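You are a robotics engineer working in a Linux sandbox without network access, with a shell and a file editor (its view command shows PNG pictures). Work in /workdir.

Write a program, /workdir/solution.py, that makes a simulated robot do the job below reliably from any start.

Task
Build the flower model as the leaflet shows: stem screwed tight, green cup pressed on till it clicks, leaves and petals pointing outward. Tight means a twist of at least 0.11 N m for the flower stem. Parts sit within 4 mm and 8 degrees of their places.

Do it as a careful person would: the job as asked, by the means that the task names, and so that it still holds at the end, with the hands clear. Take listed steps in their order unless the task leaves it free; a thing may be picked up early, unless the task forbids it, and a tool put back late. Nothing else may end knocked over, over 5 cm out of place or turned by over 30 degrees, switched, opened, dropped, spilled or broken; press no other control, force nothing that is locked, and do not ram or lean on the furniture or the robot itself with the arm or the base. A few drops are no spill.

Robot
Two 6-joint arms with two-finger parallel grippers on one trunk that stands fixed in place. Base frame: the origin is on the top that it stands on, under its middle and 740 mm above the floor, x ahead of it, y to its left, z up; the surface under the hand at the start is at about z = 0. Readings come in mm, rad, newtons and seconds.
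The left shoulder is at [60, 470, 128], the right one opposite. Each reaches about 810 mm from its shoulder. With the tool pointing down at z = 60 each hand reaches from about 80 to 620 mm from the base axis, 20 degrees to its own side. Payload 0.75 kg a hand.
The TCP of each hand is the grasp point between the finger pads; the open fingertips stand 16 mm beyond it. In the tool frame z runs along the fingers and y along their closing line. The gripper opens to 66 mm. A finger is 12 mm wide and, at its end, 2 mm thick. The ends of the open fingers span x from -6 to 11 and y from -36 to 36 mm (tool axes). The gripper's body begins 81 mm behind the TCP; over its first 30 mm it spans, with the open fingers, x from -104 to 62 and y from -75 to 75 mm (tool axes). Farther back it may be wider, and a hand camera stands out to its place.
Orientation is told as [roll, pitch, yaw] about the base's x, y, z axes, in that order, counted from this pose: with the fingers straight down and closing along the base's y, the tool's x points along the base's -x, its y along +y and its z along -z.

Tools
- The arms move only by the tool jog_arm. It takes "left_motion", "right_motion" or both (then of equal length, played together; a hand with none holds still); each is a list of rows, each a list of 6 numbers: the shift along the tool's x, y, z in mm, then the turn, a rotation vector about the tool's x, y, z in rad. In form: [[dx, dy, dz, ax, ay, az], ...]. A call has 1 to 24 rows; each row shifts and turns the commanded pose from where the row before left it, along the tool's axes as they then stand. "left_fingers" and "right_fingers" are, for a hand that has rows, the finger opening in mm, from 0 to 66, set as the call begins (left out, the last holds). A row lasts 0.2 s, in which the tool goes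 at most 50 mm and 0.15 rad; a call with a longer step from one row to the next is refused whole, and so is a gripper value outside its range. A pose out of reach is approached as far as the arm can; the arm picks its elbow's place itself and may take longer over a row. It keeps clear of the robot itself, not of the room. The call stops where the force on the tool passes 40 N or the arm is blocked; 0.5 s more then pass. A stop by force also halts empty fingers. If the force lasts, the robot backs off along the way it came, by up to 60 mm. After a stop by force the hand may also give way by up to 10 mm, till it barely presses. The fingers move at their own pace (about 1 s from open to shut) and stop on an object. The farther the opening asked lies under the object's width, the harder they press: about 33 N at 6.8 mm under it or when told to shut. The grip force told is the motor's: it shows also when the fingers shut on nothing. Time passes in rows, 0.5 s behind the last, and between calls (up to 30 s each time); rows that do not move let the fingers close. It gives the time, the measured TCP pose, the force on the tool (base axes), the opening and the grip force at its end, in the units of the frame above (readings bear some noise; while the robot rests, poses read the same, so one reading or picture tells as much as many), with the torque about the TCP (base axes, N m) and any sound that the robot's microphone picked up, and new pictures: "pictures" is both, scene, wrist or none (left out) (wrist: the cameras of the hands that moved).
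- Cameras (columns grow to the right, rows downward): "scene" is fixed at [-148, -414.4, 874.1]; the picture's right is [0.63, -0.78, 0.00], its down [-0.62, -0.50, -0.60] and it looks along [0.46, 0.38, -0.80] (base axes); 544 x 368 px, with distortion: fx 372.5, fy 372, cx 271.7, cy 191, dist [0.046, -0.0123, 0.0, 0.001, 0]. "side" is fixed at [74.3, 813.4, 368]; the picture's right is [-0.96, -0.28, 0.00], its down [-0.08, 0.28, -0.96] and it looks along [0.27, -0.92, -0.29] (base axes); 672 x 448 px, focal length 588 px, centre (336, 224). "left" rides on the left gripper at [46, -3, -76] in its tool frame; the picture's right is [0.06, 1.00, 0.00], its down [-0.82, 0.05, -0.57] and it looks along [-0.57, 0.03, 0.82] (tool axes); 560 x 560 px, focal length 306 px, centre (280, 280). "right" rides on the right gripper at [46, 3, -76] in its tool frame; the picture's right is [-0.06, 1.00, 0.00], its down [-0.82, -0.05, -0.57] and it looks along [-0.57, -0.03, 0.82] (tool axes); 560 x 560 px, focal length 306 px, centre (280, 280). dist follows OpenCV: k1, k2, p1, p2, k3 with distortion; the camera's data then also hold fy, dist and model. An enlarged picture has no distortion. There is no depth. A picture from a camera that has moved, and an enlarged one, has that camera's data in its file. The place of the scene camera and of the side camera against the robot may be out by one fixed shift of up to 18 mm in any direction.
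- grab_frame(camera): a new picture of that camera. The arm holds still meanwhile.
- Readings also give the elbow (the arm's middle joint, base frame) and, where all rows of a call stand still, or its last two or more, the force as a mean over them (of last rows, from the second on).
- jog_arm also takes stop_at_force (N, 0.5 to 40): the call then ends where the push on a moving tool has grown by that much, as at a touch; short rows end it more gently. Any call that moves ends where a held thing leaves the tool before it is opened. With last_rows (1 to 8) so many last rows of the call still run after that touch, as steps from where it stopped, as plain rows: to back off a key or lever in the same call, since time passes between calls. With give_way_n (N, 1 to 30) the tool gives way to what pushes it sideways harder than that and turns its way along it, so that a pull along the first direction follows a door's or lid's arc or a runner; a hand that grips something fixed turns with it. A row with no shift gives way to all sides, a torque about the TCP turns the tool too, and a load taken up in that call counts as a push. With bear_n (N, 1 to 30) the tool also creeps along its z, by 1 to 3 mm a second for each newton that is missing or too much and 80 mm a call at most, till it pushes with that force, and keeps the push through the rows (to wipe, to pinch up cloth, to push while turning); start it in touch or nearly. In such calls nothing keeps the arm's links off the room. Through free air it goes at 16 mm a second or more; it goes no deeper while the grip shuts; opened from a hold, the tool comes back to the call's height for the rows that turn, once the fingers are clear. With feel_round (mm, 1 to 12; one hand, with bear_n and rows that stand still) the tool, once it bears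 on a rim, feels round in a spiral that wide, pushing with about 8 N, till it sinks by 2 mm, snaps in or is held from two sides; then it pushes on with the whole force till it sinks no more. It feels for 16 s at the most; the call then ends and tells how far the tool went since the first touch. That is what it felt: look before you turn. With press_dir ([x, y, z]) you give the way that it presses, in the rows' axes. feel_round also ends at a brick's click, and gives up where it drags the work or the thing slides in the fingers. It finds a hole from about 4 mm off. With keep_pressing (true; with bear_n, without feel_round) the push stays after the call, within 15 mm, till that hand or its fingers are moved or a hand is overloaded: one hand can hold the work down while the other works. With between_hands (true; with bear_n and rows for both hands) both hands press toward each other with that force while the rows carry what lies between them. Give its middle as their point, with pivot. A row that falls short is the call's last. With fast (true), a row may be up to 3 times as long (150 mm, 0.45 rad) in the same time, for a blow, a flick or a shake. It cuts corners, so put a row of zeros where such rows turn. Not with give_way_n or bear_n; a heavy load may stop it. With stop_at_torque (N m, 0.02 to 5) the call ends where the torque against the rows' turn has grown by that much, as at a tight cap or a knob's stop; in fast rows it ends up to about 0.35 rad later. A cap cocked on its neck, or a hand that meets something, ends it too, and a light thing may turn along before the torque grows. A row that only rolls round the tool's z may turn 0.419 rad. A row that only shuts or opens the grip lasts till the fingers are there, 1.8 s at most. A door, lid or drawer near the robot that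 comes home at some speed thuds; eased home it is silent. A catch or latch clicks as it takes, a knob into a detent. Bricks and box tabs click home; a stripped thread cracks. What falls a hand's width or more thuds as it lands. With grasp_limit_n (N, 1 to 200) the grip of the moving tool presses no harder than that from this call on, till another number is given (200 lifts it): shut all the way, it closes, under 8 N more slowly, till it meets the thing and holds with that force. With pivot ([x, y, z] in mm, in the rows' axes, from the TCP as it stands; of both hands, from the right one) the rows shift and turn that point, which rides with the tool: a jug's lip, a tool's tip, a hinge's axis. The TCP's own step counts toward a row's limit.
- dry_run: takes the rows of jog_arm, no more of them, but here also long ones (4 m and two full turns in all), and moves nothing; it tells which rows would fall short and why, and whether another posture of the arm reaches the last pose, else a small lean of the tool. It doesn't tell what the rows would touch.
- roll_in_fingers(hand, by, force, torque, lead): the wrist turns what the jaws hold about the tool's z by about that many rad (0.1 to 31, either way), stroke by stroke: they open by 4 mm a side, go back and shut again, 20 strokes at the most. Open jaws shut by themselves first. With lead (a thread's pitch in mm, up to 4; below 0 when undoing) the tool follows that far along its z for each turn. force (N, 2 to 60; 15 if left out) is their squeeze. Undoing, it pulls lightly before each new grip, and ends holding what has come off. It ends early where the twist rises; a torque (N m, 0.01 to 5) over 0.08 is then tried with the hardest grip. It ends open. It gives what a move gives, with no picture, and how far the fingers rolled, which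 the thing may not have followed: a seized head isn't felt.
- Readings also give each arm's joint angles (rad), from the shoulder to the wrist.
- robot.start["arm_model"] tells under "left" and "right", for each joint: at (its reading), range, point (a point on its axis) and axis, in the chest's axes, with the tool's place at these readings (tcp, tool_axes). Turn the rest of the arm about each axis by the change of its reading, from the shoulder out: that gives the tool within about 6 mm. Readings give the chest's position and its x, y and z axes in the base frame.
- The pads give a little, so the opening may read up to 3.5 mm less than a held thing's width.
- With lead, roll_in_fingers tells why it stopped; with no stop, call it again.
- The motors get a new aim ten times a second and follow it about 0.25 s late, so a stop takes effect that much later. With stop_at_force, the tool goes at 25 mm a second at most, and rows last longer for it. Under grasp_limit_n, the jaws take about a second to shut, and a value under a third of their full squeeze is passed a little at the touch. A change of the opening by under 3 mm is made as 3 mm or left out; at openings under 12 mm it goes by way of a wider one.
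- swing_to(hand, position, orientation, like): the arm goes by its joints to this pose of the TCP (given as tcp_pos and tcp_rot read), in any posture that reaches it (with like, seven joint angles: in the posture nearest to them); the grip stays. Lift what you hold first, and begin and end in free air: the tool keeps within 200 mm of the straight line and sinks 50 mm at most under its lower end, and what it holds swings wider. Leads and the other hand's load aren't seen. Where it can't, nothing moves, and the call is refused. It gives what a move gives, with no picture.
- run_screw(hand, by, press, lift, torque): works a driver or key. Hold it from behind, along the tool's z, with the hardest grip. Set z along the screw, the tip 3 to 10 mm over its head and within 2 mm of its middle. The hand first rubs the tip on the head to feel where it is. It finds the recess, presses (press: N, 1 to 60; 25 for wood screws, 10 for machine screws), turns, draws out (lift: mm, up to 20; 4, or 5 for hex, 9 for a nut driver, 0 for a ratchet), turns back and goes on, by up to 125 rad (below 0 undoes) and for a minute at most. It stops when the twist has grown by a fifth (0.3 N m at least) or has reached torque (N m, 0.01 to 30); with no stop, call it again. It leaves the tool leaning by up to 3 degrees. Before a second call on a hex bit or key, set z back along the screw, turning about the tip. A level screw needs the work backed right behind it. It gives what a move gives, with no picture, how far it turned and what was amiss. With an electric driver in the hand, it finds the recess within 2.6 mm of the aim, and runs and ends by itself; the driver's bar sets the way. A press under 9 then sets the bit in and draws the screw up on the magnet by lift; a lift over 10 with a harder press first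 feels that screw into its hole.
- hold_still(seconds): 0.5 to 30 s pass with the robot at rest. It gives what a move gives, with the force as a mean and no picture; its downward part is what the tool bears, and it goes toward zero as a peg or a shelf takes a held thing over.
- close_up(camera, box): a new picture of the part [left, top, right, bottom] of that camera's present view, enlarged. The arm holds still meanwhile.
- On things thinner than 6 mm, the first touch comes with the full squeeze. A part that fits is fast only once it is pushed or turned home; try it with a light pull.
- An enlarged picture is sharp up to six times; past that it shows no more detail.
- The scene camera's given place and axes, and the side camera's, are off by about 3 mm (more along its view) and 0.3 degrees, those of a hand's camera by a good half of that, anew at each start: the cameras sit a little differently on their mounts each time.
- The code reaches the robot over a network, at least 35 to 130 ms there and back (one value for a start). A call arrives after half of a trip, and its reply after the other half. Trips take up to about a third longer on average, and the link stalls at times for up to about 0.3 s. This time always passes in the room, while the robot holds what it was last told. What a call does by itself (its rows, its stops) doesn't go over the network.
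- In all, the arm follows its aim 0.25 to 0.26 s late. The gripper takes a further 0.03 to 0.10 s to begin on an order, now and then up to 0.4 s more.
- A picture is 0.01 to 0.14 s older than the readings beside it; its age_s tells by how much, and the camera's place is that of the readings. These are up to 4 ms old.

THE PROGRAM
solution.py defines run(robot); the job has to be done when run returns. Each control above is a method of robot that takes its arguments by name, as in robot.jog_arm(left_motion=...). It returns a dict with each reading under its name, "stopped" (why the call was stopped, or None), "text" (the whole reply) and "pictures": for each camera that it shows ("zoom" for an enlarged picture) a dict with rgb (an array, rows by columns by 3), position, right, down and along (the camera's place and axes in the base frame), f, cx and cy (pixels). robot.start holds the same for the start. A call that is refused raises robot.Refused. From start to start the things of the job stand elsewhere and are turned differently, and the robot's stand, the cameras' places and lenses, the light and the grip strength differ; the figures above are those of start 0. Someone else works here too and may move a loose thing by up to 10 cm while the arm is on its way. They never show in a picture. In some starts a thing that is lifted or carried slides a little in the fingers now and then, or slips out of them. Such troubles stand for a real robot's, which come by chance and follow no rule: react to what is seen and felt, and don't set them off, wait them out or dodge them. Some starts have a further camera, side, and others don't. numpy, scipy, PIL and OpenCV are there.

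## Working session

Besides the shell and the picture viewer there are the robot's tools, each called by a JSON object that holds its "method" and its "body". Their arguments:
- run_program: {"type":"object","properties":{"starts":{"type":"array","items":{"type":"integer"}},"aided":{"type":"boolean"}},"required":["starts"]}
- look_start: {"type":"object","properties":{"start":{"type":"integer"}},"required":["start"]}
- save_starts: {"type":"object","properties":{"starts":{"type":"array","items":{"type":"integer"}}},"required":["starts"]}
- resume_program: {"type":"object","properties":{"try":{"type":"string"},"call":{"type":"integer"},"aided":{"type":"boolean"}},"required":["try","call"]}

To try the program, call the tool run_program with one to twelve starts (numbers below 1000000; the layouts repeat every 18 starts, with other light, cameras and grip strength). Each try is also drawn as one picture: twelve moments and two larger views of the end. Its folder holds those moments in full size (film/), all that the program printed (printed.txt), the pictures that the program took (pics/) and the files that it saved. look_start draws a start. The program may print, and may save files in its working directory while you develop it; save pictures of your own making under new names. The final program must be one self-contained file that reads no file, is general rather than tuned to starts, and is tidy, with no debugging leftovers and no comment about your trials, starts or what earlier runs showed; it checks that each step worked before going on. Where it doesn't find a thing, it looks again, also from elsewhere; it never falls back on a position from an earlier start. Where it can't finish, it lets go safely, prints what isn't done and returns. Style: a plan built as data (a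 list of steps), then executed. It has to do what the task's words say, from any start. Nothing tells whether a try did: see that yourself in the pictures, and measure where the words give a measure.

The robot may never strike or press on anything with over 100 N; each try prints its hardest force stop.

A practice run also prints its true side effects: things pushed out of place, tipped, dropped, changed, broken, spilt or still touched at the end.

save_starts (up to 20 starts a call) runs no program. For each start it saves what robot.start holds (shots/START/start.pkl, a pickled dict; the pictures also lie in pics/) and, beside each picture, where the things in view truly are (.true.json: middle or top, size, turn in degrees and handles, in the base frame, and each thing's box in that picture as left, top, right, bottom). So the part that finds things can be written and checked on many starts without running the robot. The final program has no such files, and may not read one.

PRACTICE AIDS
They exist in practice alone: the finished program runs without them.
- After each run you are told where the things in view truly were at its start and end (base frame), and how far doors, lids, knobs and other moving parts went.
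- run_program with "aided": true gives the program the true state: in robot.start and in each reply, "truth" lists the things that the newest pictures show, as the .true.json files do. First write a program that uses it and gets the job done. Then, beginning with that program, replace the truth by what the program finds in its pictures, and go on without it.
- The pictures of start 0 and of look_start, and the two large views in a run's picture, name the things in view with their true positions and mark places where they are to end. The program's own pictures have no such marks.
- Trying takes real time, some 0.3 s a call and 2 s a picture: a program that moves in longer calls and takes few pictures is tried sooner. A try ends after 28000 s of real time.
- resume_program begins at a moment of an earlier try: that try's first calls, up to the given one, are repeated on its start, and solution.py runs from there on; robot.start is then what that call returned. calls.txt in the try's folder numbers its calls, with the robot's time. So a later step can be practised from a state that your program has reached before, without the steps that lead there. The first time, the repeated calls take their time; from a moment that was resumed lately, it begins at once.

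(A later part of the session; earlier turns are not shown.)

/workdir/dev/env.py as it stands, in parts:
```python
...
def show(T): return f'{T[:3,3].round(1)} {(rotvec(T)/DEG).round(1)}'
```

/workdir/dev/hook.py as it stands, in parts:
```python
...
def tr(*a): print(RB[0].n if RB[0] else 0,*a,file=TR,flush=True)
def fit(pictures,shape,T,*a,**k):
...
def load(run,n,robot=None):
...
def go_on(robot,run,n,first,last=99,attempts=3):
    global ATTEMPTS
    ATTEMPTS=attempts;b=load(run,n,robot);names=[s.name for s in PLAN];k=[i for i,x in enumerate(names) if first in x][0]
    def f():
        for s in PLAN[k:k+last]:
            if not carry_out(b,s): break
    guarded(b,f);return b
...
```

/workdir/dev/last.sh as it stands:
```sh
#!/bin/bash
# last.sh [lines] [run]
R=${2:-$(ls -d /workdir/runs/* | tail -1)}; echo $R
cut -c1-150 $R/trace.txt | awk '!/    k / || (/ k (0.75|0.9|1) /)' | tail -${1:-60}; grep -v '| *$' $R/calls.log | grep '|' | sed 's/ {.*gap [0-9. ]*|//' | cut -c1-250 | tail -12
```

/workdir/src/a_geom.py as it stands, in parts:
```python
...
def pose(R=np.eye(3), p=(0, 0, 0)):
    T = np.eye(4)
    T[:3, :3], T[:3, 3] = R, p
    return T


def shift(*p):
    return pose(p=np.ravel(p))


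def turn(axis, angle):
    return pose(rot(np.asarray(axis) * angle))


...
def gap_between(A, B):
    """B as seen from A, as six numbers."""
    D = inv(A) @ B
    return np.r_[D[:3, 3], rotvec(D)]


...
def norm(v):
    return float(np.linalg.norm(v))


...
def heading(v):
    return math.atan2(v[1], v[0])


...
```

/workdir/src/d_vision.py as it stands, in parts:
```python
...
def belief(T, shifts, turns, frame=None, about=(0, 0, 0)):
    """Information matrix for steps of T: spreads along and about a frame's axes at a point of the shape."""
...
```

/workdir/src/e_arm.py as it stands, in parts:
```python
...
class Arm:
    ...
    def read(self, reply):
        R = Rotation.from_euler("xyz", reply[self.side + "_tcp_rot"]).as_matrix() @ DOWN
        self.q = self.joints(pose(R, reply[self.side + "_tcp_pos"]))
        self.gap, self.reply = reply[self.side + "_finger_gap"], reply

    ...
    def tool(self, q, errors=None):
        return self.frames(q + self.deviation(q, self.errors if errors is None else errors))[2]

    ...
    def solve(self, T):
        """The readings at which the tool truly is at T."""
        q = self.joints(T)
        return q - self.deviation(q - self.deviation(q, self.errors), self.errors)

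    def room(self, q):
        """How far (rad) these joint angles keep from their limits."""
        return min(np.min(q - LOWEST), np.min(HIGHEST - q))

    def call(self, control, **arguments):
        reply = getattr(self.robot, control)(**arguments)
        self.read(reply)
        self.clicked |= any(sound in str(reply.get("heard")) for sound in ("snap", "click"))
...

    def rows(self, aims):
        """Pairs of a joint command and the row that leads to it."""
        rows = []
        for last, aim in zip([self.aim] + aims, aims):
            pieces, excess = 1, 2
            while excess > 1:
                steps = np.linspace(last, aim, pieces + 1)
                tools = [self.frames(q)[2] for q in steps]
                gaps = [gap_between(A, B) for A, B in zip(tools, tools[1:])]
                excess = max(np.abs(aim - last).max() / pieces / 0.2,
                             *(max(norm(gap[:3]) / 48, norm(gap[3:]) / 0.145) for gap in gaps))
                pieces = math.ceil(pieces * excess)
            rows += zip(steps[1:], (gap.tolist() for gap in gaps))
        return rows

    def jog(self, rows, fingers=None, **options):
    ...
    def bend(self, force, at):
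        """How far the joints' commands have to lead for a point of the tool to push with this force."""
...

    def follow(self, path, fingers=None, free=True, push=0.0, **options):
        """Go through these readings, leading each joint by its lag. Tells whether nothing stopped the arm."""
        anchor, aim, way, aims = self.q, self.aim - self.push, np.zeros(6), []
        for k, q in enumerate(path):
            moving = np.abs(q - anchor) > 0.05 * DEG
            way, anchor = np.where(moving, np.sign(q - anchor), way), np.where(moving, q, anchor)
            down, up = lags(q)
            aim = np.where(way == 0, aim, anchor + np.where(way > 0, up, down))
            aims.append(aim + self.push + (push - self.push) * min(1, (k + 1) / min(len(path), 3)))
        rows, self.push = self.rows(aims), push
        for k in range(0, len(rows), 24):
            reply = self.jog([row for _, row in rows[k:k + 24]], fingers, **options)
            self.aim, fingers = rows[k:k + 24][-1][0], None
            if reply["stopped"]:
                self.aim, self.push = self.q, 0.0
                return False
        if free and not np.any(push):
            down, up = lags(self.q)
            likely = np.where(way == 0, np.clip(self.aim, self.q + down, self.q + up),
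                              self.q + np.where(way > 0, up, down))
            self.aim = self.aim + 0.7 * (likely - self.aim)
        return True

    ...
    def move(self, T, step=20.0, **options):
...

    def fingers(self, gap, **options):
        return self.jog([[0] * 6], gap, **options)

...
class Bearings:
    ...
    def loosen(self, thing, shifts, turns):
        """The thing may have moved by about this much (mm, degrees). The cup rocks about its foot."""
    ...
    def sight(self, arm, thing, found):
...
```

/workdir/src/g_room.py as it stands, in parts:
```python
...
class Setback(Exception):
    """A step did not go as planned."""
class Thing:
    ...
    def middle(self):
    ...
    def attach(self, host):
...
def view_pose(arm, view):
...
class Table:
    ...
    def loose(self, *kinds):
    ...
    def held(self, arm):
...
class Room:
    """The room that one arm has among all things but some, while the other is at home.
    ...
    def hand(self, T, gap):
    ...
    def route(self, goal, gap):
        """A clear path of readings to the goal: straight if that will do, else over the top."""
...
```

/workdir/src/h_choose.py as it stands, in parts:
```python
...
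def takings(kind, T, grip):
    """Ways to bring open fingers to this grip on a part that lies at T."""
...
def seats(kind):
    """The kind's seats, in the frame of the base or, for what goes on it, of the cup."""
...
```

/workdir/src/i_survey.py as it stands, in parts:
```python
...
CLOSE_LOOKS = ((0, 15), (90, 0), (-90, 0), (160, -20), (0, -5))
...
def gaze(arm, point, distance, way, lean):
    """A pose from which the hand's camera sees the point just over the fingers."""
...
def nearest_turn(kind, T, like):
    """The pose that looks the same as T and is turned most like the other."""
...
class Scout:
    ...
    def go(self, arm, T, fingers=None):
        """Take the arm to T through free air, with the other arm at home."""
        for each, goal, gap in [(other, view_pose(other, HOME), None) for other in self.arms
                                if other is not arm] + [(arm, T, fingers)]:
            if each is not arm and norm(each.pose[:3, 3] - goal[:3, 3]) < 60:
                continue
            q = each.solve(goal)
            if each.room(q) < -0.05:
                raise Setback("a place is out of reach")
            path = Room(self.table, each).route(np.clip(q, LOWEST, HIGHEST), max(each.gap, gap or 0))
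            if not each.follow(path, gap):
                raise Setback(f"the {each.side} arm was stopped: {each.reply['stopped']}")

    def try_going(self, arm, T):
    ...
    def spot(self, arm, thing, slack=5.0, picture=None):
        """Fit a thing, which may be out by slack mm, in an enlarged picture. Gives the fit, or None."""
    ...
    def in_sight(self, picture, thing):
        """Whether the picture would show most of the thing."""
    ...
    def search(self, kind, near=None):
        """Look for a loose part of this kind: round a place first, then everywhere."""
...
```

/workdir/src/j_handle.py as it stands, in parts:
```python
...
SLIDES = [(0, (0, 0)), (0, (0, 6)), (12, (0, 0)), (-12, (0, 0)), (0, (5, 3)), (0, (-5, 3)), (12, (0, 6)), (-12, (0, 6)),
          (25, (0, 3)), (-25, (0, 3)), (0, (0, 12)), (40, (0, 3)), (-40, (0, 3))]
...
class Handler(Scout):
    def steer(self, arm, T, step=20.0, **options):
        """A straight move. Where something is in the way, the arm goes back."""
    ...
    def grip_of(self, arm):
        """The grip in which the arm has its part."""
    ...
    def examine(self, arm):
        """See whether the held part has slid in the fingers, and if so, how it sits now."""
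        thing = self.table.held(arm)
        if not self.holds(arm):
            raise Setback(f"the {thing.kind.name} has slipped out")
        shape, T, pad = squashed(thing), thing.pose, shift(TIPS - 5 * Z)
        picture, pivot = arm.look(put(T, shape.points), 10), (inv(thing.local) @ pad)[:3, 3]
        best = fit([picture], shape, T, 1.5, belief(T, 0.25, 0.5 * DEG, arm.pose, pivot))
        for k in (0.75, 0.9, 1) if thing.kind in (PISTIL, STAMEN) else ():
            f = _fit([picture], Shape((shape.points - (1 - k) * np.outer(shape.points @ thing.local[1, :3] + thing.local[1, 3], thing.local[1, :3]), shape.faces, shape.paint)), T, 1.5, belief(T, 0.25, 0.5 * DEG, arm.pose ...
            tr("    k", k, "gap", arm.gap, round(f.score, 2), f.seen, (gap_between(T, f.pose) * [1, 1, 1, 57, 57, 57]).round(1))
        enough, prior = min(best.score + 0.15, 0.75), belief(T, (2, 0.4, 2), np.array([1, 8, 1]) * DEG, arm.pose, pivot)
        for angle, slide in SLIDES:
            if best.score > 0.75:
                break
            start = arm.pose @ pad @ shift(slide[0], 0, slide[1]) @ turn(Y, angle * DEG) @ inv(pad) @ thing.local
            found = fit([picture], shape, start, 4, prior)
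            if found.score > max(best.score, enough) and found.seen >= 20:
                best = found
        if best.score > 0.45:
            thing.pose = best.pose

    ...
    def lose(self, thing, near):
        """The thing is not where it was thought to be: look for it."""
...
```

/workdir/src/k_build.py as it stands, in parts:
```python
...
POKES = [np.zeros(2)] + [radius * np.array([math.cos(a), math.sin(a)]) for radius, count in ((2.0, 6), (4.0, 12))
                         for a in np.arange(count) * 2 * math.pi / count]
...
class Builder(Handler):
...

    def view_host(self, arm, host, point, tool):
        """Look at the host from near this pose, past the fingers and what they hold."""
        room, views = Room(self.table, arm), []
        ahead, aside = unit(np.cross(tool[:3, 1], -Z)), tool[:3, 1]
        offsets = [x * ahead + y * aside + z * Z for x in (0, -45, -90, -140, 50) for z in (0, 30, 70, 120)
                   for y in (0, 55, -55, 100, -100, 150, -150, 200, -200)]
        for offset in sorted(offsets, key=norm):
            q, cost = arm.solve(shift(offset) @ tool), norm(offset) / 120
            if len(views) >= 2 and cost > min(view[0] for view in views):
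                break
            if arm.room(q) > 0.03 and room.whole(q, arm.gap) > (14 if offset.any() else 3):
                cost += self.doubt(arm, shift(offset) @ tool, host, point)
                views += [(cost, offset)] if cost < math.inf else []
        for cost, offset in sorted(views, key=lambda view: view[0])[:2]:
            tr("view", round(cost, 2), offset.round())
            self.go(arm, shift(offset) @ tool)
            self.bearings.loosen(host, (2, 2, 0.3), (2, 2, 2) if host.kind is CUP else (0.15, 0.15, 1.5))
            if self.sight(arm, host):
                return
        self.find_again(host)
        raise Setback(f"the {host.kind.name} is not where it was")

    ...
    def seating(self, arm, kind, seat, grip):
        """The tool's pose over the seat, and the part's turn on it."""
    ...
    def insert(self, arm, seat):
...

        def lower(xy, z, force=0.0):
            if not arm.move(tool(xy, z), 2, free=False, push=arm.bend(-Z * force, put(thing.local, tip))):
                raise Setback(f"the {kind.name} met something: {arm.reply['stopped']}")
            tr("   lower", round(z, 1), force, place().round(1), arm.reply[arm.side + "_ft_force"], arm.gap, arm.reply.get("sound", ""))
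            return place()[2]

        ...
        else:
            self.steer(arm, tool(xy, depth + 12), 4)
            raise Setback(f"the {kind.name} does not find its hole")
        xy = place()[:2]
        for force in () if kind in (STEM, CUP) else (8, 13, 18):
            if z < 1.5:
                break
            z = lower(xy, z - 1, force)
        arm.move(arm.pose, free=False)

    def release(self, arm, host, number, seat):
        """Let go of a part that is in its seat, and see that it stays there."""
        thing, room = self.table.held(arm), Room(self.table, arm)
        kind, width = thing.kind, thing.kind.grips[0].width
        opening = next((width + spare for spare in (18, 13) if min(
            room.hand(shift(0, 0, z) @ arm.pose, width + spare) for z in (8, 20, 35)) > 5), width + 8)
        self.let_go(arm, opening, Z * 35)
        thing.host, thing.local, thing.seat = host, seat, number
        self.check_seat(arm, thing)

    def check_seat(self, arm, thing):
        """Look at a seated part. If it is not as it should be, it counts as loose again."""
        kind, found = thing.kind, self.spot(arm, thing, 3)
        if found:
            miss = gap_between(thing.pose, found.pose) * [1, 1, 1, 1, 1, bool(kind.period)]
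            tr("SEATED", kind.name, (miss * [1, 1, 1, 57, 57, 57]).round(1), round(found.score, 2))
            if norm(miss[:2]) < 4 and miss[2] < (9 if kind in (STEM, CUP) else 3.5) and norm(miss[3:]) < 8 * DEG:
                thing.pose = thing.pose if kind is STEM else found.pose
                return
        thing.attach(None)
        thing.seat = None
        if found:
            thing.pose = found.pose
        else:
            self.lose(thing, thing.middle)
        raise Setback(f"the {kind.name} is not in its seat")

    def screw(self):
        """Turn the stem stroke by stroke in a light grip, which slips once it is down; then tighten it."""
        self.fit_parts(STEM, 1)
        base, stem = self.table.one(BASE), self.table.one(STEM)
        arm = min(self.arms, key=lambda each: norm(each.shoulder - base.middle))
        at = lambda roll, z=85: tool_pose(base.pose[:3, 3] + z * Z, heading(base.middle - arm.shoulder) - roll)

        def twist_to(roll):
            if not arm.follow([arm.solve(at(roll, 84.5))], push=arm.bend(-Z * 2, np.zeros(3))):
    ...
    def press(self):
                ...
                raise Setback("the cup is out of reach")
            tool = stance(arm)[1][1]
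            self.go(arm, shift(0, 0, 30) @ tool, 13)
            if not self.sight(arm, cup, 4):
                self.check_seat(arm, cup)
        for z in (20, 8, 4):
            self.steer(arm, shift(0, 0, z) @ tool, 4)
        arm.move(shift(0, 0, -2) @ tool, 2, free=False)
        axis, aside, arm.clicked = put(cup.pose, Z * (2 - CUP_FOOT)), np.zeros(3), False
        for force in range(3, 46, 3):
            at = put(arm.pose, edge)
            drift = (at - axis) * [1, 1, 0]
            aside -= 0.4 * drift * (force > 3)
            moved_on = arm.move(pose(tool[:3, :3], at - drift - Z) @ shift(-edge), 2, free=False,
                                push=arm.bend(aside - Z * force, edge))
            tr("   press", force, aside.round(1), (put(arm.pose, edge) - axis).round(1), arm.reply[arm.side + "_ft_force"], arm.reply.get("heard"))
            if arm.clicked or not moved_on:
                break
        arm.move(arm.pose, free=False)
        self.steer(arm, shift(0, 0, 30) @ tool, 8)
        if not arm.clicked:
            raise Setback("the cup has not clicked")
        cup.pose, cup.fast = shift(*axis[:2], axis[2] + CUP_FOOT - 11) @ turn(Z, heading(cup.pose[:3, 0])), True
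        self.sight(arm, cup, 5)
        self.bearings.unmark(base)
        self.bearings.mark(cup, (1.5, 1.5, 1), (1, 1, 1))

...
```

```bash
cd /workdir && bash dev/last.sh 50
```

```text
/workdir/runs/043_start0
312 0 True 26.5 [334. -13. 234.]
313  fit examine cup 0.55 218 [334.5 -11.  214.4] tilt 0.3 d [-0.  -0.1 -0.2] [-0.1 -0.2  0.4]
313  fit examine cup 0.95 218 [334.5 -11.1 214.2] tilt 0.4 d [-0.  -0.1 -0.3] [-0.1 -0.3  3. ]
313 [ 4.5 -0.1 19.4] [  46.  -154.1   -8.3]
314 0 True 26.5 [ 431. -224.  100.]
315 1 True 26.5 [336. -11. 232.]
316  fit examine cup 0.95 220 [336.7  -9.1 212. ] tilt 0.4 d [-0.  0. -0.] [-0. -0.  0.]
316 [ 4.5 -0.1 19.4] [  46.  -154.2   -8.3]
317 1 True 25.9 [ 432. -222.   98.]
318 2 True 25.9 [335. -13. 233.]
319  fit examine cup 0.44 216 [335.6 -10.6 213.1] tilt 0.3 d [-0. -0. -0.] [ 0.1 -0.1  0.2]
319  fit examine cup 0.97 214 [335.6 -10.7 213.1] tilt 0.4 d [-0.1 -0.1 -0.1] [-0.  -0.1  5. ]
319 [ 4.6 -0.1 19.4] [  39.1 -155.9   -7.3]
320 2 True 25.9 [ 433. -222.   98.]
321 3 True 25.9 [336. -12. 234.]
322  fit examine cup 0.96 214 [336.8 -10.4 213.8] tilt 0.4 d [-0.  0. -0.] [ 0.  -0.   0.1]
322 [ 4.6 -0.1 19.4] [  39.  -156.    -7.2]
323 3 True 25.9 [ 430. -221.   97.]
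324 4 True 25.9 [338. -12. 234.]
325  fit examine cup 0.97 202 [338.6 -10.4 214.4] tilt 0.3 d [ 0. -0. -0.] [0. 0. 0.]
325 [ 4.6 -0.1 19.4] [  39.  -156.    -7.2]
326 4 True 25.9 [ 431. -225.   98.]
327 5 True 25.4 [335. -13. 231.]
328  fit examine cup 0.45 207 [336.  -10.4 211.6] tilt 0.3 d [0.3 0.2 0. ] [-0.   0.1  0.6]
328  fit examine cup 0.95 213 [336.1 -10.2 211.5] tilt 0.4 d [ 0.4  0.2 -0.1] [-0.1  0.2  3.9]
328 [ 4.2 -0.1 19.7] [  33.5 -156.9   -6.3]
329 5 True 25.4 [ 431. -222.   97.]
330 6 True 25.4 [335. -13. 232.]
331  fit examine cup 0.96 213 [336.5 -10.3 212.6] tilt 0.4 d [-0. -0. -0.] [0. 0. 0.]
331 [ 4.2 -0.1 19.7] [  33.5 -156.9   -6.3]
332 6 True 25.1 [ 431. -223.   99.]
333 7 True 25.1 [335. -12. 233.]
334  fit examine cup 0.49 218 [336.3  -9.9 212.3] tilt 0.8 d [-0.1 -0.3 -0.5] [-0.2 -0.6  0.7]
334  fit examine cup 0.95 218 [336.2  -9.7 210.1] tilt 1.4 d [-0.1 -0.  -2.6] [-0.4  1.   1.2]
334 [ 5.2 -0.1 22.1] [  31.6 -156.1   -6.2]
335 7 True 25.1 [ 431. -222.   99.]
```

```bash
cd /workdir && cat > solution.py <<'E'
exec(open('/workdir/dev/hook.py').read())
def run(robot):
    b=load('041_start0',310,robot);cup=b.table.one(CUP);arm=b.arms[1];room=Room(b.table,arm);base=b.table.one(BASE)
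    T=b.seating(arm,CUP,base.pose@seats(CUP)[0],b.grip_of(arm))[0];p=list(room.route(arm.solve(T),27))
    arm.follow(p[:5])
    def fine(P):
        out=[];last=arm.q
        for q in P:
            n=int(norm(arm.tool(q)[:3,3]-arm.tool(last)[:3,3])/16)+1;out+=list(np.linspace(last,q,n+1)[1:]);last=q
        return out
    for k in range(6):
        ok=arm.follow(fine(p[5:-2]));tr(k,ok,arm.gap,arm.pose[:3,3].round())
        if not ok: break
        b.examine(arm);tr(show(cup.local))
        ok=arm.follow(fine(p[4:-3][::-1]));tr(k,ok,arm.gap,arm.pose[:3,3].round())
        if not ok: break
    for k in range(3):
        arm.call('hold_still',seconds=15);tr('still',arm.gap)
    b.examine(arm);tr(show(cup.local))
E
```

```text
(no output)
```

{"method": "resume_program", "body": {"try": "041_start0", "call": 310}}

```text
start 0: the program ran to its end; ended at 512 s after 23 calls; force stops 0; side effects: flower cup is still touched; picture: runs/044_start0/film.png
truly, at the start (base frame, mm): flower model base middle [338.0, -11.0, 26.0], turned 87.0 degrees; model petal middle [213.0, 347.0, 5.0], turned 25.0 degrees; model petal middle [345.0, 284.0, 35.0], turned -90.0 degrees; model petal middle [430.0, 284.0, 35.0], turned -90.0 degrees; model petal middle [300.0, 164.0, 35.0], turned -90.0 degrees; model petal middle [390.0, 164.0, 35.0], turned -90.0 degrees; model leaf middle [460.0, -340.0, 41.0], turned -90.0 degrees; model leaf middle [341.0, -431.0, 3.0], turned -166.0 degrees; model stamen middle [253.0, -195.0, 44.0], turned -90.0 degrees; model stamen middle [253.0, -237.0, 44.0], turned -90.0 degrees; model stamen middle [253.0, -279.0, 44.0], turned -90.0 degrees; model stamen middle [253.0, -321.0, 44.0], turned -90.0 degrees;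 model stamen middle [253.0, -363.0, 44.0], turned -90.0 degrees; model pistil middle [278.0, -137.0, 47.0], turned 37.0 degrees; flower stem middle [305.0, -230.0, 67.0], turned -90.0 degrees; sepal cup middle [400.0, -195.0, 34.0], turned -90.0 degrees
truly, at the end (base frame, mm): flower model base middle [338.0, -11.0, 26.0], turned 86.0 degrees; model petal middle [213.0, 347.0, 5.0], turned 25.0 degrees; model petal middle [345.0, 284.0, 35.0], turned -90.0 degrees; model petal middle [430.0, 284.0, 35.0], turned -90.0 degrees; model petal middle [300.0, 164.0, 35.0], turned -90.0 degrees; model petal middle [390.0, 164.0, 35.0], turned -90.0 degrees; model leaf middle [372.0, 67.0, 50.0], turned 66.0 degrees; model leaf middle [361.0, -94.0, 50.0], turned -74.0 degrees; model stamen middle [253.0, -195.0, 44.0], turned -90.0 degrees; model stamen middle [253.0, -237.0, 44.0], turned -90.0 degrees; model stamen middle [253.0, -279.0, 44.0], turned -90.0 degrees; model stamen middle [253.0, -321.0, 44.0], turned -90.0 degrees; model stamen middle [253.0, -363.0, 44.0], turned -90.0 degrees; model pistil middle [278.0, -137.0, 47.0], turned 37.0 degrees; flower stem middle [338.0, -11.0, 91.0], turned -149.0 degrees; sepal cup middle [422.0, -221.0, 63.0], turned -87.0 degrees
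```

```bash
cd /workdir && bash dev/last.sh 50 | grep -v " fit "
```

```text
/workdir/runs/044_start0
312 0 True 26.7 [337. -14. 234.]
313 [ 4.4 -0.1 19.3] [  49.9 -153.    -8.9]
314 0 True 26.7 [ 430. -221.   99.]
315 1 True 26.7 [336. -14. 233.]
316 [ 4.4 -0.1 19.3] [  49.9 -153.    -8.9]
317 1 True 26.7 [ 431. -222.   99.]
318 2 True 26.7 [335. -14. 233.]
319 [ 4.4 -0.1 19.3] [  49.8 -153.    -8.9]
320 2 True 26.7 [ 432. -223.   99.]
321 3 True 26.7 [336. -13. 232.]
322 [ 4.4 -0.1 19.3] [  49.8 -153.    -8.9]
323 3 True 26.5 [ 431. -223.   99.]
324 4 True 26.5 [335. -12. 233.]
325 [ 4.5 -0.1 19.4] [  45.5 -154.3   -8.3]
326 4 True 26.5 [ 430. -222.   99.]
327 5 True 26.5 [337. -14. 233.]
328 [ 4.5 -0.1 19.4] [  45.4 -154.3   -8.3]
329 5 True 26.5 [ 431. -221.   98.]
330 still 26.5
331 still 26.5
332 still 26.5
333 [ 4.5 -0.1 19.4] [  45.  -154.5   -8.3]
```

```bash
cd /workdir && python3 - <<'E'
p='src/e_arm.py';s=open(p).read()
s=s.replace('''    def rows(self, aims):
        """Pairs of a joint command and the row that leads to it."""''','''    def rows(self, aims, pace):
        """Pairs of a joint command and the row that leads to it. pace is the share of the full speed."""''')
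s=s.replace("*(max(norm(gap[:3]) / 48, norm(gap[3:]) / 0.145) for gap in gaps))","*(max(norm(gap[:3]) / 48 / pace, norm(gap[3:]) / 0.145 / pace ** 0.5) for gap in gaps))")
s=s.replace("def follow(self, path, fingers=None, free=True, push=0.0, **options):","def follow(self, path, fingers=None, free=True, push=0.0, pace=1.0):")
s=s.replace("rows, self.push = self.rows(aims), push","rows, self.push = self.rows(aims, pace), push")
s=s.replace("self.jog([row for _, row in rows[k:k + 24]], fingers, **options)","self.jog([row for _, row in rows[k:k + 24]], fingers)")
s=s.replace('''    def fingers(self, gap''','''    def bear(self, T, point, forces):
        """Push down with a point of the tool, and yield after each force. The point is kept over its place in T."""
        aside = np.zeros(3)
        for k, force in enumerate(forces):
            drift = put(self.pose, point) - put(T, point)
            aside -= 0.4 * drift * [1, 1, 0] * (k > 0)
            if not self.move(shift(0, 0, drift[2] - 1) @ T, 2, free=False, push=self.bend(aside - Z * force, point)):
                return
            tr("   bear", force, aside.round(1), (put(self.pose, point) - put(T, point)).round(1), self.reply[self.side + "_ft_force"], self.reply.get("heard"))
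            yield force

    def fingers(self, gap''')
open(p,'w').write(s)

p='src/i_survey.py';s=open(p).read()
s=s.replace("if not each.follow(path, gap):","if not each.follow(path, gap, pace=0.38 if self.table.held(each) else 1):")
open(p,'w').write(s)

p='src/j_handle.py';s=open(p).read()
a=s.index("        enough, prior = min(best");b=s.index("        if best.score > 0.45:")
s=s[:a]+'''        first, prior = best, belief(T, (2, 0.4, 2), np.array([1, 8, 1]) * DEG, arm.pose, pivot)
        for angle, slide in SLIDES:
            if best.score > 0.78:
                break
            start = arm.pose @ pad @ shift(slide[0], 0, slide[1]) @ turn(Y, angle * DEG) @ inv(pad) @ thing.local
            found = fit([picture], shape, start, 4, prior)
            if (found.score > max(best.score, first.score + 0.12, 0.55)
                    and found.score * found.seen > max(first.score * first.seen, 15)):
                best = found
'''+s[b:]
open(p,'w').write(s)

p='src/k_build.py';s=open(p).read()
a=s.index("        def lower(xy, z, force=0.0):");b=s.index("    def release(self")
s=s[:a]+'''        def push(xy, forces, goal):
            """Push ever harder till the part is down to this height. Tells whether it is."""
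            pushes = arm.bear(tool(xy, 0), TIPS - 5 * Z, forces)
            return place()[2] < goal or any(place()[2] < goal for _ in pushes)

        for xy in POKES:
            for _ in range(3):
                for z in (8, 5, 2.5):
                    self.steer(arm, tool(xy, depth + z), 3)
                tr("over", xy.round(1), place().round(1))
                if norm(place()[:2] - xy) < 0.8:
                    break
            z, last = place()[2], math.inf
            while -1 < z < last - 1.5:
                xy = place()[:2] if depth - 7 < z < depth - 3 else xy
                if not arm.move(tool(xy, z - 4.5), 2, free=False):
                    raise Setback(f"the {kind.name} met something: {arm.reply['stopped']}")
                tr("   lower", round(z - 4.5, 1), place().round(1), arm.reply[arm.side + "_ft_force"], arm.gap)
                z, last = place()[2], z
            if push(xy, (6, 9, 12, 14) if kind is CUP else (), depth - 4.5):
                break
        else:
            self.steer(arm, tool(xy, depth + 12), 4)
            raise Setback(f"the {kind.name} does not find its hole")
        push(place()[:2], () if kind in (STEM, CUP) else (6, 9, 12, 15, 18), 1.5)
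        arm.move(arm.pose, free=False)

'''+s[b:]
a=s.index("    def check_seat(self");b=s.index("    def screw(self")
s=s[:a]+'''    def sits(self, thing, T):
        """Whether a part that is seen at T is in its seat, or at least on its way in."""
        kind = thing.kind
        miss = gap_between(nearest_turn(kind, thing.host.pose @ seats(kind)[thing.seat], T), T)
        tr("SEATED", kind.name, (miss * [1, 1, 1, 57, 57, 57]).round(1))
        return (norm(miss[:2]) < (5 if kind is CUP else 3.5) and norm(miss[3:5]) < 7.5 * DEG
                and miss[2] < (10 if kind in (STEM, CUP) and not thing.fast else 3)
                and (not kind.period or abs(miss[5]) < 5 * DEG))

    def check_seat(self, arm, thing):
        """Look at a seated part, if need be from other sides. One that is seen to be out counts as loose again."""
        seen, gone = None, False
        for look in (None, *CLOSE_LOOKS[:3]):
            if look and not (self.try_going(arm, gaze(arm, thing.middle, 250, *look)) and self.sight_host(arm, thing.host)):
                continue
            picture = arm.look(put(thing.pose, thing.kind.shape.points), 10)
            found = self.spot(arm, thing, 3, picture)
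            if found and self.sits(thing, found.pose):
                thing.pose = thing.pose if thing.kind is STEM else found.pose
                return
            seen, gone = found or seen, gone or self.in_sight(picture, thing)
        if seen or gone:
            thing.attach(None)
            thing.seat, thing.fast = None, False
            if seen:
                thing.pose = seen.pose
            else:
                self.lose(thing, thing.middle)
            raise Setback(f"the {thing.kind.name} is not in its seat")

'''+s[b:]
s=s.replace('''            self.bearings.loosen(host, (2, 2, 0.3), (2, 2, 2) if host.kind is CUP else (0.15, 0.15, 1.5))
            if self.sight(arm, host):
''','''            if self.sight_host(arm, host):
''')
s=s.replace('''    def view_host(self''','''    def sight_host(self, arm, host):
        self.bearings.loosen(host, (2, 2, 0.3), (2, 2, 2) if host.kind is CUP else (0.15, 0.15, 1.5))
        return self.sight(arm, host)

    def view_host(self''')
a=s.index("        axis, aside, arm.clicked = ");b=s.index("        arm.move(arm.pose, free=False)\n        self.steer(arm, shift(0, 0, 30) @ tool, 8)")
s=s[:a]+'''        axis, arm.clicked = put(cup.pose, Z * (2 - CUP_FOOT)), False
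        for _ in arm.bear(shift((axis - put(tool, edge)) * [1, 1, 0]) @ tool, edge, range(3, 46, 3)):
            if arm.clicked:
                break
'''+s[b:]
s=s.replace('''        cup.pose, cup.fast = shift(*axis[:2], axis[2] + CUP_FOOT - 11) @ turn(Z, heading(cup.pose[:3, 0])), True
''','''        cup.pose, cup.fast = nearest_turn(CUP, base.pose @ seats(CUP)[0], cup.pose), True
''')
open(p,'w').write(s)
E
cat > solution.py <<'E'
exec(open('/workdir/dev/hook.py').read())
def run(robot): go_on(robot,'042_start0',463,'petal 3',9,2)
E
```

```text
(no output)
```

{"method": "resume_program", "body": {"try": "042_start0", "call": 463}}

```text
start 0: the program ran to its end; ended at 720 s after 69 calls; force stops 0; side effects: flower petal1 is still touched; picture: runs/045_start0/film.png
truly, at the start (base frame, mm): flower model base middle [338.0, -11.0, 26.0], turned 87.0 degrees; model petal middle [213.0, 347.0, 5.0], turned 25.0 degrees; model petal middle [345.0, 284.0, 35.0], turned -90.0 degrees; model petal middle [430.0, 284.0, 35.0], turned -90.0 degrees; model petal middle [300.0, 164.0, 35.0], turned -90.0 degrees; model petal middle [390.0, 164.0, 35.0], turned -90.0 degrees; model leaf middle [460.0, -340.0, 41.0], turned -90.0 degrees; model leaf middle [341.0, -431.0, 3.0], turned -166.0 degrees; model stamen middle [253.0, -195.0, 44.0], turned -90.0 degrees; model stamen middle [253.0, -237.0, 44.0], turned -90.0 degrees; model stamen middle [253.0, -279.0, 44.0], turned -90.0 degrees; model stamen middle [253.0, -321.0, 44.0], turned -90.0 degrees; model stamen middle [253.0, -363.0, 44.0], turned -90.0 degrees; model pistil middle [278.0, -137.0, 47.0], turned 37.0 degrees; flower stem middle [305.0, -230.0, 67.0], turned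 -90.0 degrees; sepal cup middle [400.0, -195.0, 34.0], turned -90.0 degrees
truly, at the end (base frame, mm): flower model base middle [417.0, -18.0, 26.0], turned 101.0 degrees; model petal middle [232.0, -134.0, 388.0], turned -142.0 degrees; model petal middle [404.0, -90.0, 15.0], turned -6.0 degrees; model petal middle [407.0, -58.0, 47.0], turned -13.0 degrees; model petal middle [300.0, 164.0, 35.0], turned -90.0 degrees; model petal middle [390.0, 164.0, 35.0], turned -90.0 degrees; model leaf middle [430.0, 67.0, 50.0], turned 80.0 degrees; model leaf middle [460.0, -92.0, 50.0], turned -60.0 degrees; model stamen middle [253.0, -195.0, 44.0], turned -90.0 degrees; model stamen middle [253.0, -237.0, 44.0], turned -90.0 degrees; model stamen middle [253.0, -279.0, 44.0], turned -90.0 degrees; model stamen middle [253.0, -321.0, 44.0], turned -90.0 degrees; model stamen middle [253.0, -363.0, 44.0], turned -90.0 degrees; model pistil middle [278.0, -137.0, 47.0], turned 37.0 degrees; flower stem middle [417.0, -18.0, 91.0], turned -126.0 degrees; sepal cup middle [324.0, 62.0, 34.0], turned 3.0 degrees
put in petal 3: the cup is not where it was
put in petal 3: the cup is not where it was
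```

```bash
cd /workdir && bash dev/last.sh 300 | grep -v "fit spot\|lower" | cut -c1-130
```

```text
/workdir/runs/045_start0
475 TAKE petal left cost 2.2 lean 33 off [ 0.2  0.1 -8.4 -0.1  0.8  0.2] gap 12.4
482  fit examine held 0.97 84 [  52.1 -142.5   41.5] tilt 25.6 d [-0.  -0.3 -0.1] [-0.4 -0.4 -0.2]
501 TAKE petal right cost 2.0 lean 0 off [-0.4 -0.   0.5  0.   0.2  0.3] gap 12.2
502 view 0.46 [0. 0. 0.]
505 view 0.86 [38. 25.  0.]
517 SETBACK the cup is not where it was
517 STATE setback
517 view 0.46 [0. 0. 0.]
520 view 0.86 [38. 25.  0.]
532 SETBACK the cup is not where it was
532 STATE setback
472 t=590.9 jog_arm left hand out of reach, approached as far as the arm can: row 3 (row 3: the arm would meet the robot's body; s
473 t=591.7 jog_arm left hand out of reach, approached as far as the arm can: row 1 (row 1: the arm would meet the robot's body; s
474 t=592.5 jog_arm left hand out of reach, approached as far as the arm can: row 1 (row 1: the arm would meet the robot's body; s
```

```bash
cd /workdir && sed -n 1,45p runs/045_start0/calls.log | cut -c1-330 | sed 's/jog_arm//; s/M \[[^]]*\]//' ; head -20 runs/045_start0/trace.txt | cut -c1-150
```

```text
464 t=580.5  {'right_motion': 1} pos [289.4, -459.1, 348.7] F [-2.7, 0.4, 0.5]  gap 13.5 0.1 | 
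465 t=586.0  {'left_motion': 24, 'left_fingers': 32.0} pos [203.7, 361.1, 218.6] F [0.2, -0.2, 2.6]  gap 32.4 0.1 | 
466 t=587.3  {'left_motion': 4} pos [200.3, 359.8, 66.1] F [1.4, 1.1, 2.9]  gap 32.4 0.0 | 
467 t=None grab_frame {'camera': 'left'} 
468 t=None close_up {'camera': 'left', 'box': [144, 138, 405, 399]} 
469 t=588.4  {'left_motion': 1, 'left_fingers': 32.0} pos [199.6, 359.1, 65.7] F [-5.4, 0.9, -1.4]  gap 32.4 0.0 | 
470 t=589.6  {'left_motion': 3} pos [189.9, 348.2, 44.0] F [0.0, 0.0, 3.2]  gap 32.4 0.0 | 
471 t=None close_up {'camera': 'left', 'box': [129, 159, 417, 447]} 
472 t=590.9  {'left_motion': 4} pos [187.3, 343.1, 35.5] F [-0.6, 0.9, 3.3]  gap 32.4 0.1 | left hand out of reach, approached as far as the arm can: row 3 (row 3: the arm would meet the robot's body; short by 5.0 mm and 0.0 rad)
473 t=591.7  {'left_motion': 1} pos [187.2, 343.1, 35.5] F [-0.5, 1.8, 2.7]  gap 32.4 0.1 | left hand out of reach, approached as far as the arm can: row 1 (row 1: the arm would meet the robot's body; short by 6.0 mm and 0.017 rad)
474 t=592.5  {'left_motion': 1} pos [187.1, 343.1, 35.4] F [0.5, 1.1, 3.0]  gap 32.4 0.1 | left hand out of reach, approached as far as the arm can: row 1 (row 1: the arm would meet the robot's body; short by 6.0 mm and 0.017 rad)
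475 t=593.6  {'left_motion': 1, 'grasp_limit_n': 200, 'left_fingers': 0.0} pos [186.9, 343.1, 34.5] F [5.1, -1.4, 0.3]  gap 12.4 33.4 | 
476 t=594.6  {'left_motion': 2} pos [188.2, 343.5, 42.5] F [0.4, 0.6, -5.0]  gap 12.4 33.0 | 
477 t=595.6  {'right_motion': 2} pos [334.2, -487.7, 331.5] F [-5.4, 1.2, -4.3]  gap 13.5 0.2 | 
478 t=601.3  {'left_motion': 24} pos [226.7, 311.1, 271.7] F [-3.9, 1.9, -2.7]  gap 12.4 32.8 | 
479 t=606.8  {'left_motion': 24} pos [202.4, 34.2, 216.3] F [-3.7, 9.0, -3.6]  gap 12.4 33.0 | 
480 t=612.2  {'left_motion': 24} pos [62.8, -131.2, 118.9] F [1.6, -13.2, 2.4]  gap 12.4 32.6 | 
481 t=613.8  {'left_motion': 5} pos [63.2, -131.6, 63.7] F [-0.3, -2.9, 3.7]  gap 12.4 33.1 | 
482 t=None close_up {'camera': 'left', 'box': [120, 164, 428, 472]} 
483 t=614.7  {'left_motion': 1} pos [66.6, -130.9, 60.8] F [-1.2, 12.6, -0.1]  gap 12.4 33.1 | 
484 t=616.0  {'left_motion': 3} pos [63.5, -130.9, 42.6] F [-0.1, -0.2, 2.8]  gap 12.4 32.9 | 
485 t=617.2  {'left_motion': 3} pos [66.0, -133.4, 37.4] F [-0.7, 8.4, 1.4]  gap 12.4 33.2 | 
486 t=619.0  {'left_motion': 1, 'left_fingers': 32.0} pos [66.4, -132.9, 37.1] F [-0.5, 2.4, 0.3]  gap 32.4 0.1 | 
487 t=620.8  {'left_motion': 6} pos [82.7, -119.3, 74.6] F [2.1, -12.0, -1.7]  gap 32.4 0.0 | 
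488 t=None close_up {'camera': 'left', 'box': [140, 125, 405, 390]} 
489 t=626.6  {'left_motion': 24} pos [377.0, 471.0, 327.0] F [7.8, -1.0, 3.8]  gap 32.4 0.1 | 
490 t=627.6  {'left_motion': 2} pos [358.7, 499.4, 330.6] F [7.4, -0.7, 4.2]  gap 32.4 0.1 | 
491 t=631.4  {'right_motion': 15, 'right_fingers': 32.0} pos [52.1, -139.9, 81.0] F [-0.4, 0.5, 3.1]  gap 32.4 0.1 | 
492 t=None grab_frame {'camera': 'right'} 
493 t=None close_up {'camera': 'right', 'box': [166, 128, 382, 344]} 
494 t=632.5  {'right_motion': 1, 'right_fingers': 32.0} pos [57.3, -143.7, 77.1] F [-0.5, 7.5, -0.3]  gap 32.4 0.1 | 
495 t=633.7  {'right_motion': 3} pos [59.1, -146.8, 51.6] F [-0.7, 1.9, 2.5]  gap 32.4 0.1 | 
496 t=None close_up {'camera': 'right', 'box': [168, 137, 402, 371]} 
497 t=634.6  {'right_motion': 1} pos [58.7, -146.0, 49.7] F [-0.5, 1.6, 3.8]  gap 32.4 0.0 | 
498 t=636.0  {'right_motion': 4} pos [59.7, -147.2, 31.8] F [1.0, 0.4, 3.8]  gap 32.4 0.1 | 
499 t=636.8  {'right_motion': 1} pos [58.6, -147.1, 31.6] F [-0.1, -6.6, 0.1]  gap 32.4 0.2 | 
500 t=637.6  {'right_motion': 1} pos [59.8, -146.0, 31.6] F [-1.2, 9.3, -3.5]  gap 32.4 0.0 | 
501 t=638.8  {'right_motion': 1, 'grasp_limit_n': 200, 'right_fingers': 0.0} pos [59.8, -146.4, 32.4] F [1.1, 8.1, 0.4]  gap 12.2 32.7 | 
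502 t=639.8  {'right_motion': 2} pos [59.5, -146.8, 37.3] F [-0.2, 0.5, -5.3]  gap 12.2 33.3 | 
503 t=645.3  {'right_motion': 24} pos [139.5, -71.4, 265.6] F [-1.3, -7.5, -4.4]  gap 12.2 33.1 | 
504 t=649.5  {'right_motion': 18} pos [381.0, 6.5, 216.7] F [8.9, 13.6, 3.3]  gap 12.2 32.6 | 
505 t=None close_up {'camera': 'right', 'box': [0, 0, 560, 560]} 
506 t=651.5  {'right_motion': 3} pos [416.4, 31.2, 218.9] F [-8.1, -13.5, -6.0]  gap 12.2 32.8 | 
507 t=None close_up {'camera': 'right', 'box': [0, 0, 560, 560]} 
508 t=657.5  {'right_motion': 24} pos [439.5, -301.6, 294.9] F [9.2, 4.9, 4.8]  gap 12.2 32.9 | 
468  fit spot petal 0.94 215 [176.2 327.   15. ] tilt 33.2 d [-1.8  1.2 -0. ] [0.4 0.4 1. ]
471  fit spot petal 0.93 223 [176.1 326.7  14.5] tilt 32.7 d [ 0.1 -0.1 -0.6] [ 0.1 -0.6  0.1]
475 TAKE petal left cost 2.2 lean 33 off [ 0.2  0.1 -8.4 -0.1  0.8  0.2] gap 12.4
482  fit examine held 0.97 84 [  52.1 -142.5   41.5] tilt 25.6 d [-0.  -0.3 -0.1] [-0.4 -0.4 -0.2]
488  fit spot petal 0.95 219 [  53.4 -145.7   12.4] tilt 30.2 d [-0.3 -0.2 -3.4] [0.  4.2 0.5]
493  fit spot petal 0.97 220 [  54.5 -149.1   12.2] tilt 29.9 d [-1.  -3.3 -0.9] [-0.1 -0.4 -0.5]
496  fit spot petal 0.94 233 [  54.7 -148.7   11.3] tilt 29.8 d [ 0.8  0.2 -0.5] [ 0.1 -0.1  0.1]
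501 TAKE petal right cost 2.0 lean 0 off [-0.4 -0.   0.5  0.   0.2  0.3] gap 12.2
502 view 0.46 [0. 0. 0.]
505  fit spot cup 0.08 240 [336.5 -13.8 176.5] tilt 2.4 d [0.  3.2 3.1] [ 1.2  0.7 -1.3]
505  fit spot cup 0.08 211 [333.2 -18.9 174.3] tilt 0.9 d [1.2 2.4 0.9] [-1.   0.8 -1.7]
505  fit spot cup 0.11 264 [340.7 -14.7 169.3] tilt 2.8 d [-2.2  0.5 -3.9] [ 0.  -0.8 -2.5]
505 view 0.86 [38. 25.  0.]
507  fit spot cup 0.05 234 [339.7 -13.6 173.1] tilt 2.0 d [-0.7 -0.  -0.2] [ 0.  -0.  -0.6]
507  fit spot cup 0.11 273 [344.6 -16.4 178.7] tilt 1.0 d [-2.6  3.4  5.4] [-1.4  0.9  1.1]
507  fit spot cup 0.18 210 [332.8 -13.4 170.4] tilt 2.5 d [-0.8 -0.7 -2.8] [ 0.5 -0.3  1.1]
517 SETBACK the cup is not where it was
517 STATE setback
517 view 0.46 [0. 0. 0.]
520  fit spot cup 0.08 243 [337.4 -10.9 175. ] tilt 2.6 d [2.5 1.5 1.6] [ 1.5  1.  -2. ]
```

View /workdir/runs/045_start0/film.png

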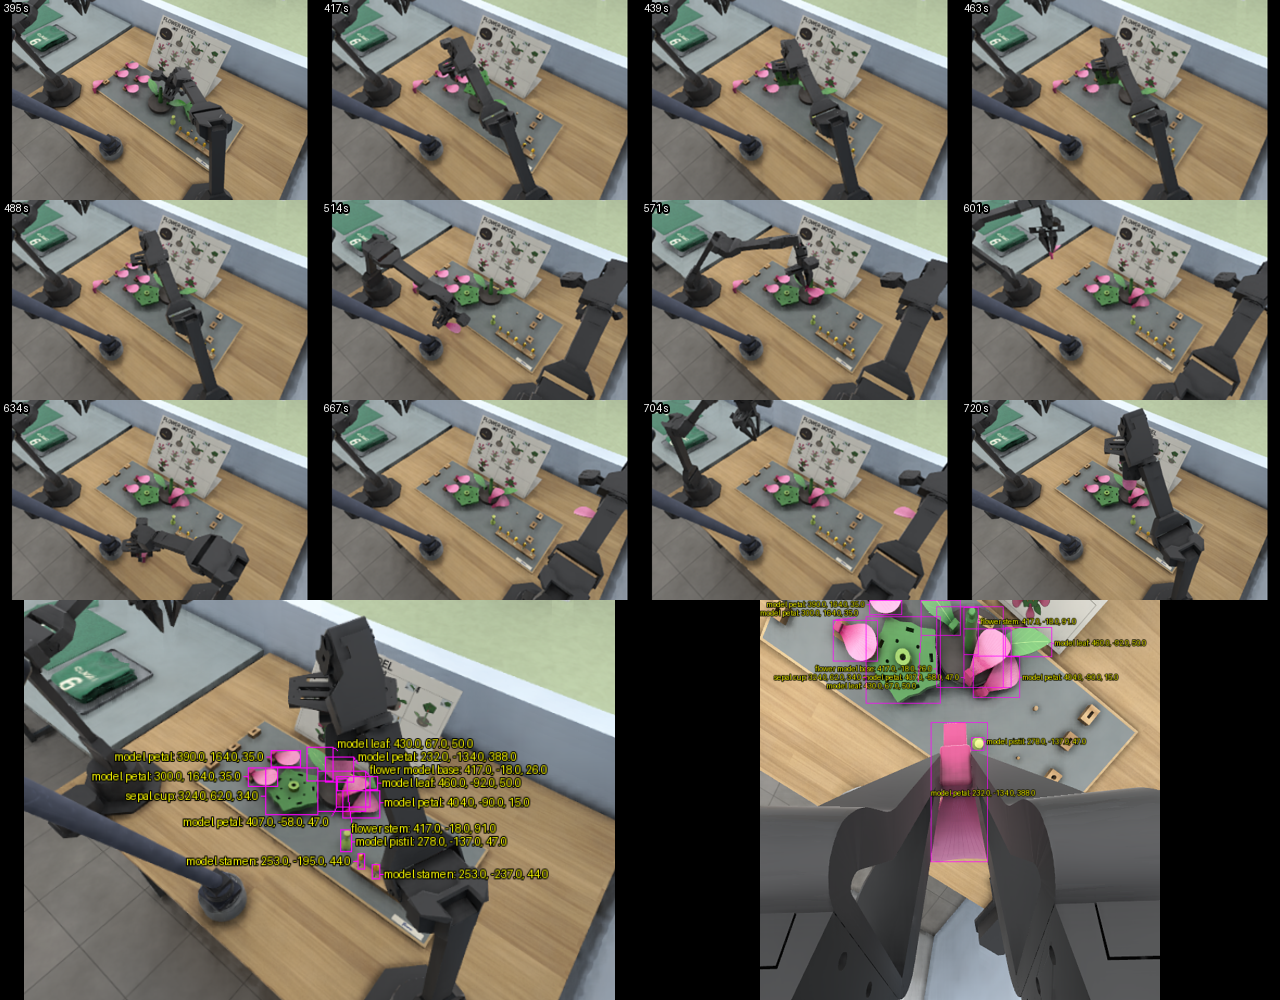

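```bash
cd /tmp/w && cat > t.py <<'E'
exec(open('/workdir/dev/hook.py').read())
b=load('042_start0',463);arm=b.arms[0];cup=b.table.one(CUP)
th=min(b.table.loose(PETAL),key=lambda t:t.middle[0])
room=Room(b.table,arm,th);room.points=b.table.fixtures;room.tree=cKDTree(room.points);room.sunk=200
for g in PETAL.all_grips:
  for o in takings(PETAL,th.pose,g):
    if abs(math.acos(-o[1][2,2])/DEG-33)<3 and o[3]==32:
        T=o[1];print(T[:3,3],T[:3,2],T[:3,0],arm.solve(T),[round(room.hand(T@shift(0,0,-z),32),1) for z in (0,8,18,45)])
E
python3 t.py; grep -h "out of reach" /workdir/runs/*/calls.log | sed 's/.*pos \(\[[^]]*\]\).*| /\1 /' | cut -c1-220 | head -20
```

```text
[187.51 337.33  30.35] [-0.31 -0.45 -0.84] [-0.8  -0.36  0.49] [-0.23  0.03  2.44 -0.62  1.   -0.26] [np.float64(22.0), np.float64(22.0), np.float64(22.0), np.float64(28.3)]
[181.93 334.82  33.75] [-0.31 -0.45 -0.84] [ 0.8   0.36 -0.49] [-0.25  0.    2.46 -0.63  1.01  2.86] [np.float64(19.7), np.float64(19.7), np.float64(19.7), np.float64(20.9)]
[187.3, 343.1, 35.5] left hand out of reach, approached as far as the arm can: row 3 (row 3: the arm would meet the robot's body; short by 5.0 mm and 0.0 rad)
[187.2, 343.1, 35.5] left hand out of reach, approached as far as the arm can: row 1 (row 1: the arm would meet the robot's body; short by 6.0 mm and 0.017 rad)
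[187.1, 343.1, 35.4] left hand out of reach, approached as far as the arm can: row 1 (row 1: the arm would meet the robot's body; short by 6.0 mm and 0.017 rad)
```

```bash
cd /workdir && cat > solution.py <<'E'
exec(open('/workdir/dev/hook.py').read())
import re
def run(robot):
    b=Builder(robot);arm=b.arms[0];arm.follow([arm.solve(view_pose(arm,(-45,300,200,0,0)))],32)
    room=Room(b.table,arm);room.points=b.table.fixtures;room.tree=cKDTree(room.points);room.sunk=200
    first=True
    for z in (30,60):
      for way,lean in ((0,0),(90,0),(180,0),(90,33),(-90,33),(0,30),(180,-30),(180,20),(0,-20)):
        for r in (150,170,190,210,230,250):
            T=view_pose(arm,(-45,r,z,way,lean));q=arm.solve(T)
            if arm.room(q)<0: continue
            rows=[gap_between(arm.pose,T).tolist()]
            t=robot.dry_run(left_motion=rows)['text']
            if first: print(t);first=False
            bad='body' in t
            if bad: m=re.search(r'short by ([0-9.]+)',t);last=(r,m and m.group(1),round(room.hand(T,32)),q.round(2)[1:3])
            if not bad: print(z,way,lean,'ok at',r,round(room.hand(T,32)),q.round(2)[1:3],'| last bad',locals().get('last'));last=None;break
E
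```

```text
(no output)
```

{"method": "run_program", "body": {"starts": [0]}}

```text
start 0: the program ran to its end; ended at 3 s after 19 calls; force stops 0; side effects: none; picture: runs/046_start0/film.png
truly, at the start (base frame, mm): flower model base middle [338.0, -11.0, 26.0], turned 87.0 degrees; model petal middle [213.0, 347.0, 5.0], turned 25.0 degrees; model petal middle [345.0, 284.0, 35.0], turned -90.0 degrees; model petal middle [430.0, 284.0, 35.0], turned -90.0 degrees; model petal middle [300.0, 164.0, 35.0], turned -90.0 degrees; model petal middle [390.0, 164.0, 35.0], turned -90.0 degrees; model leaf middle [460.0, -340.0, 41.0], turned -90.0 degrees; model leaf middle [341.0, -431.0, 3.0], turned -166.0 degrees; model stamen middle [253.0, -195.0, 44.0], turned -90.0 degrees; model stamen middle [253.0, -237.0, 44.0], turned -90.0 degrees; model stamen middle [253.0, -279.0, 44.0], turned -90.0 degrees; model stamen middle [253.0, -321.0, 44.0], turned -90.0 degrees; model stamen middle [253.0, -363.0, 44.0], turned -90.0 degrees; model pistil middle [278.0, -137.0, 47.0], turned 37.0 degrees; flower stem middle [305.0, -230.0, 67.0], turned -90.0 degrees; sepal cup middle [400.0, -195.0, 34.0], turned -90.0 degrees
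truly, at the end (base frame, mm): flower model base middle [338.0, -11.0, 26.0], turned 87.0 degrees; model petal middle [213.0, 347.0, 5.0], turned 25.0 degrees; model petal middle [345.0, 284.0, 35.0], turned -90.0 degrees; model petal middle [430.0, 284.0, 35.0], turned -90.0 degrees; model petal middle [300.0, 164.0, 35.0], turned -90.0 degrees; model petal middle [390.0, 164.0, 35.0], turned -90.0 degrees; model leaf middle [460.0, -340.0, 41.0], turned -90.0 degrees; model leaf middle [341.0, -431.0, 3.0], turned -166.0 degrees; model stamen middle [253.0, -195.0, 44.0], turned -90.0 degrees; model stamen middle [253.0, -237.0, 44.0], turned -90.0 degrees; model stamen middle [253.0, -279.0, 44.0], turned -90.0 degrees; model stamen middle [253.0, -321.0, 44.0], turned -90.0 degrees; model stamen middle [253.0, -363.0, 44.0], turned -90.0 degrees; model pistil middle [278.0, -137.0, 47.0], turned 37.0 degrees; flower stem middle [305.0, -230.0, 67.0], turned -90.0 degrees; sepal cup middle [400.0, -195.0, 34.0], turned -90.0 degrees
every row is in reach
30 0 0 ok at 150 12 [-0.26  2.53] | last bad None
30 90 0 ok at 170 21 [-0.18  2.48] | last bad (150, '9.0', 1, array([-0.26,  2.53]))
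30 90 33 ok at 170 21 [0.05 2.42] | last bad (150, '9.0', 7, array([0.  , 2.48]))
30 -90 33 ok at 170 21 [0.05 2.42] | last bad (150, '11.0', 5, array([0.  , 2.48]))
30 0 -20 ok at 150 31 [0.03 2.34] | last bad (210, '5.0', 3, array([-0.33,  2.7 ]))
60 0 0 ok at 150 12 [-0.36  2.47] | last bad None
60 90 0 ok at 150 1 [-0.36  2.47] | last bad None
60 90 33 ok at 150 8 [-0.11  2.43] | last bad None
60 -90 33 ok at 170 21 [-0.05  2.38] | last bad (150, '3.0', 6, array([-0.11,  2.43]))
60 0 30 ok at 170 -16 [-0.73  2.72] | last bad (150, '8.0', -27, array([-0.88,  2.76]))
60 0 -20 ok at 150 33 [-0.06  2.29] | last bad None
```

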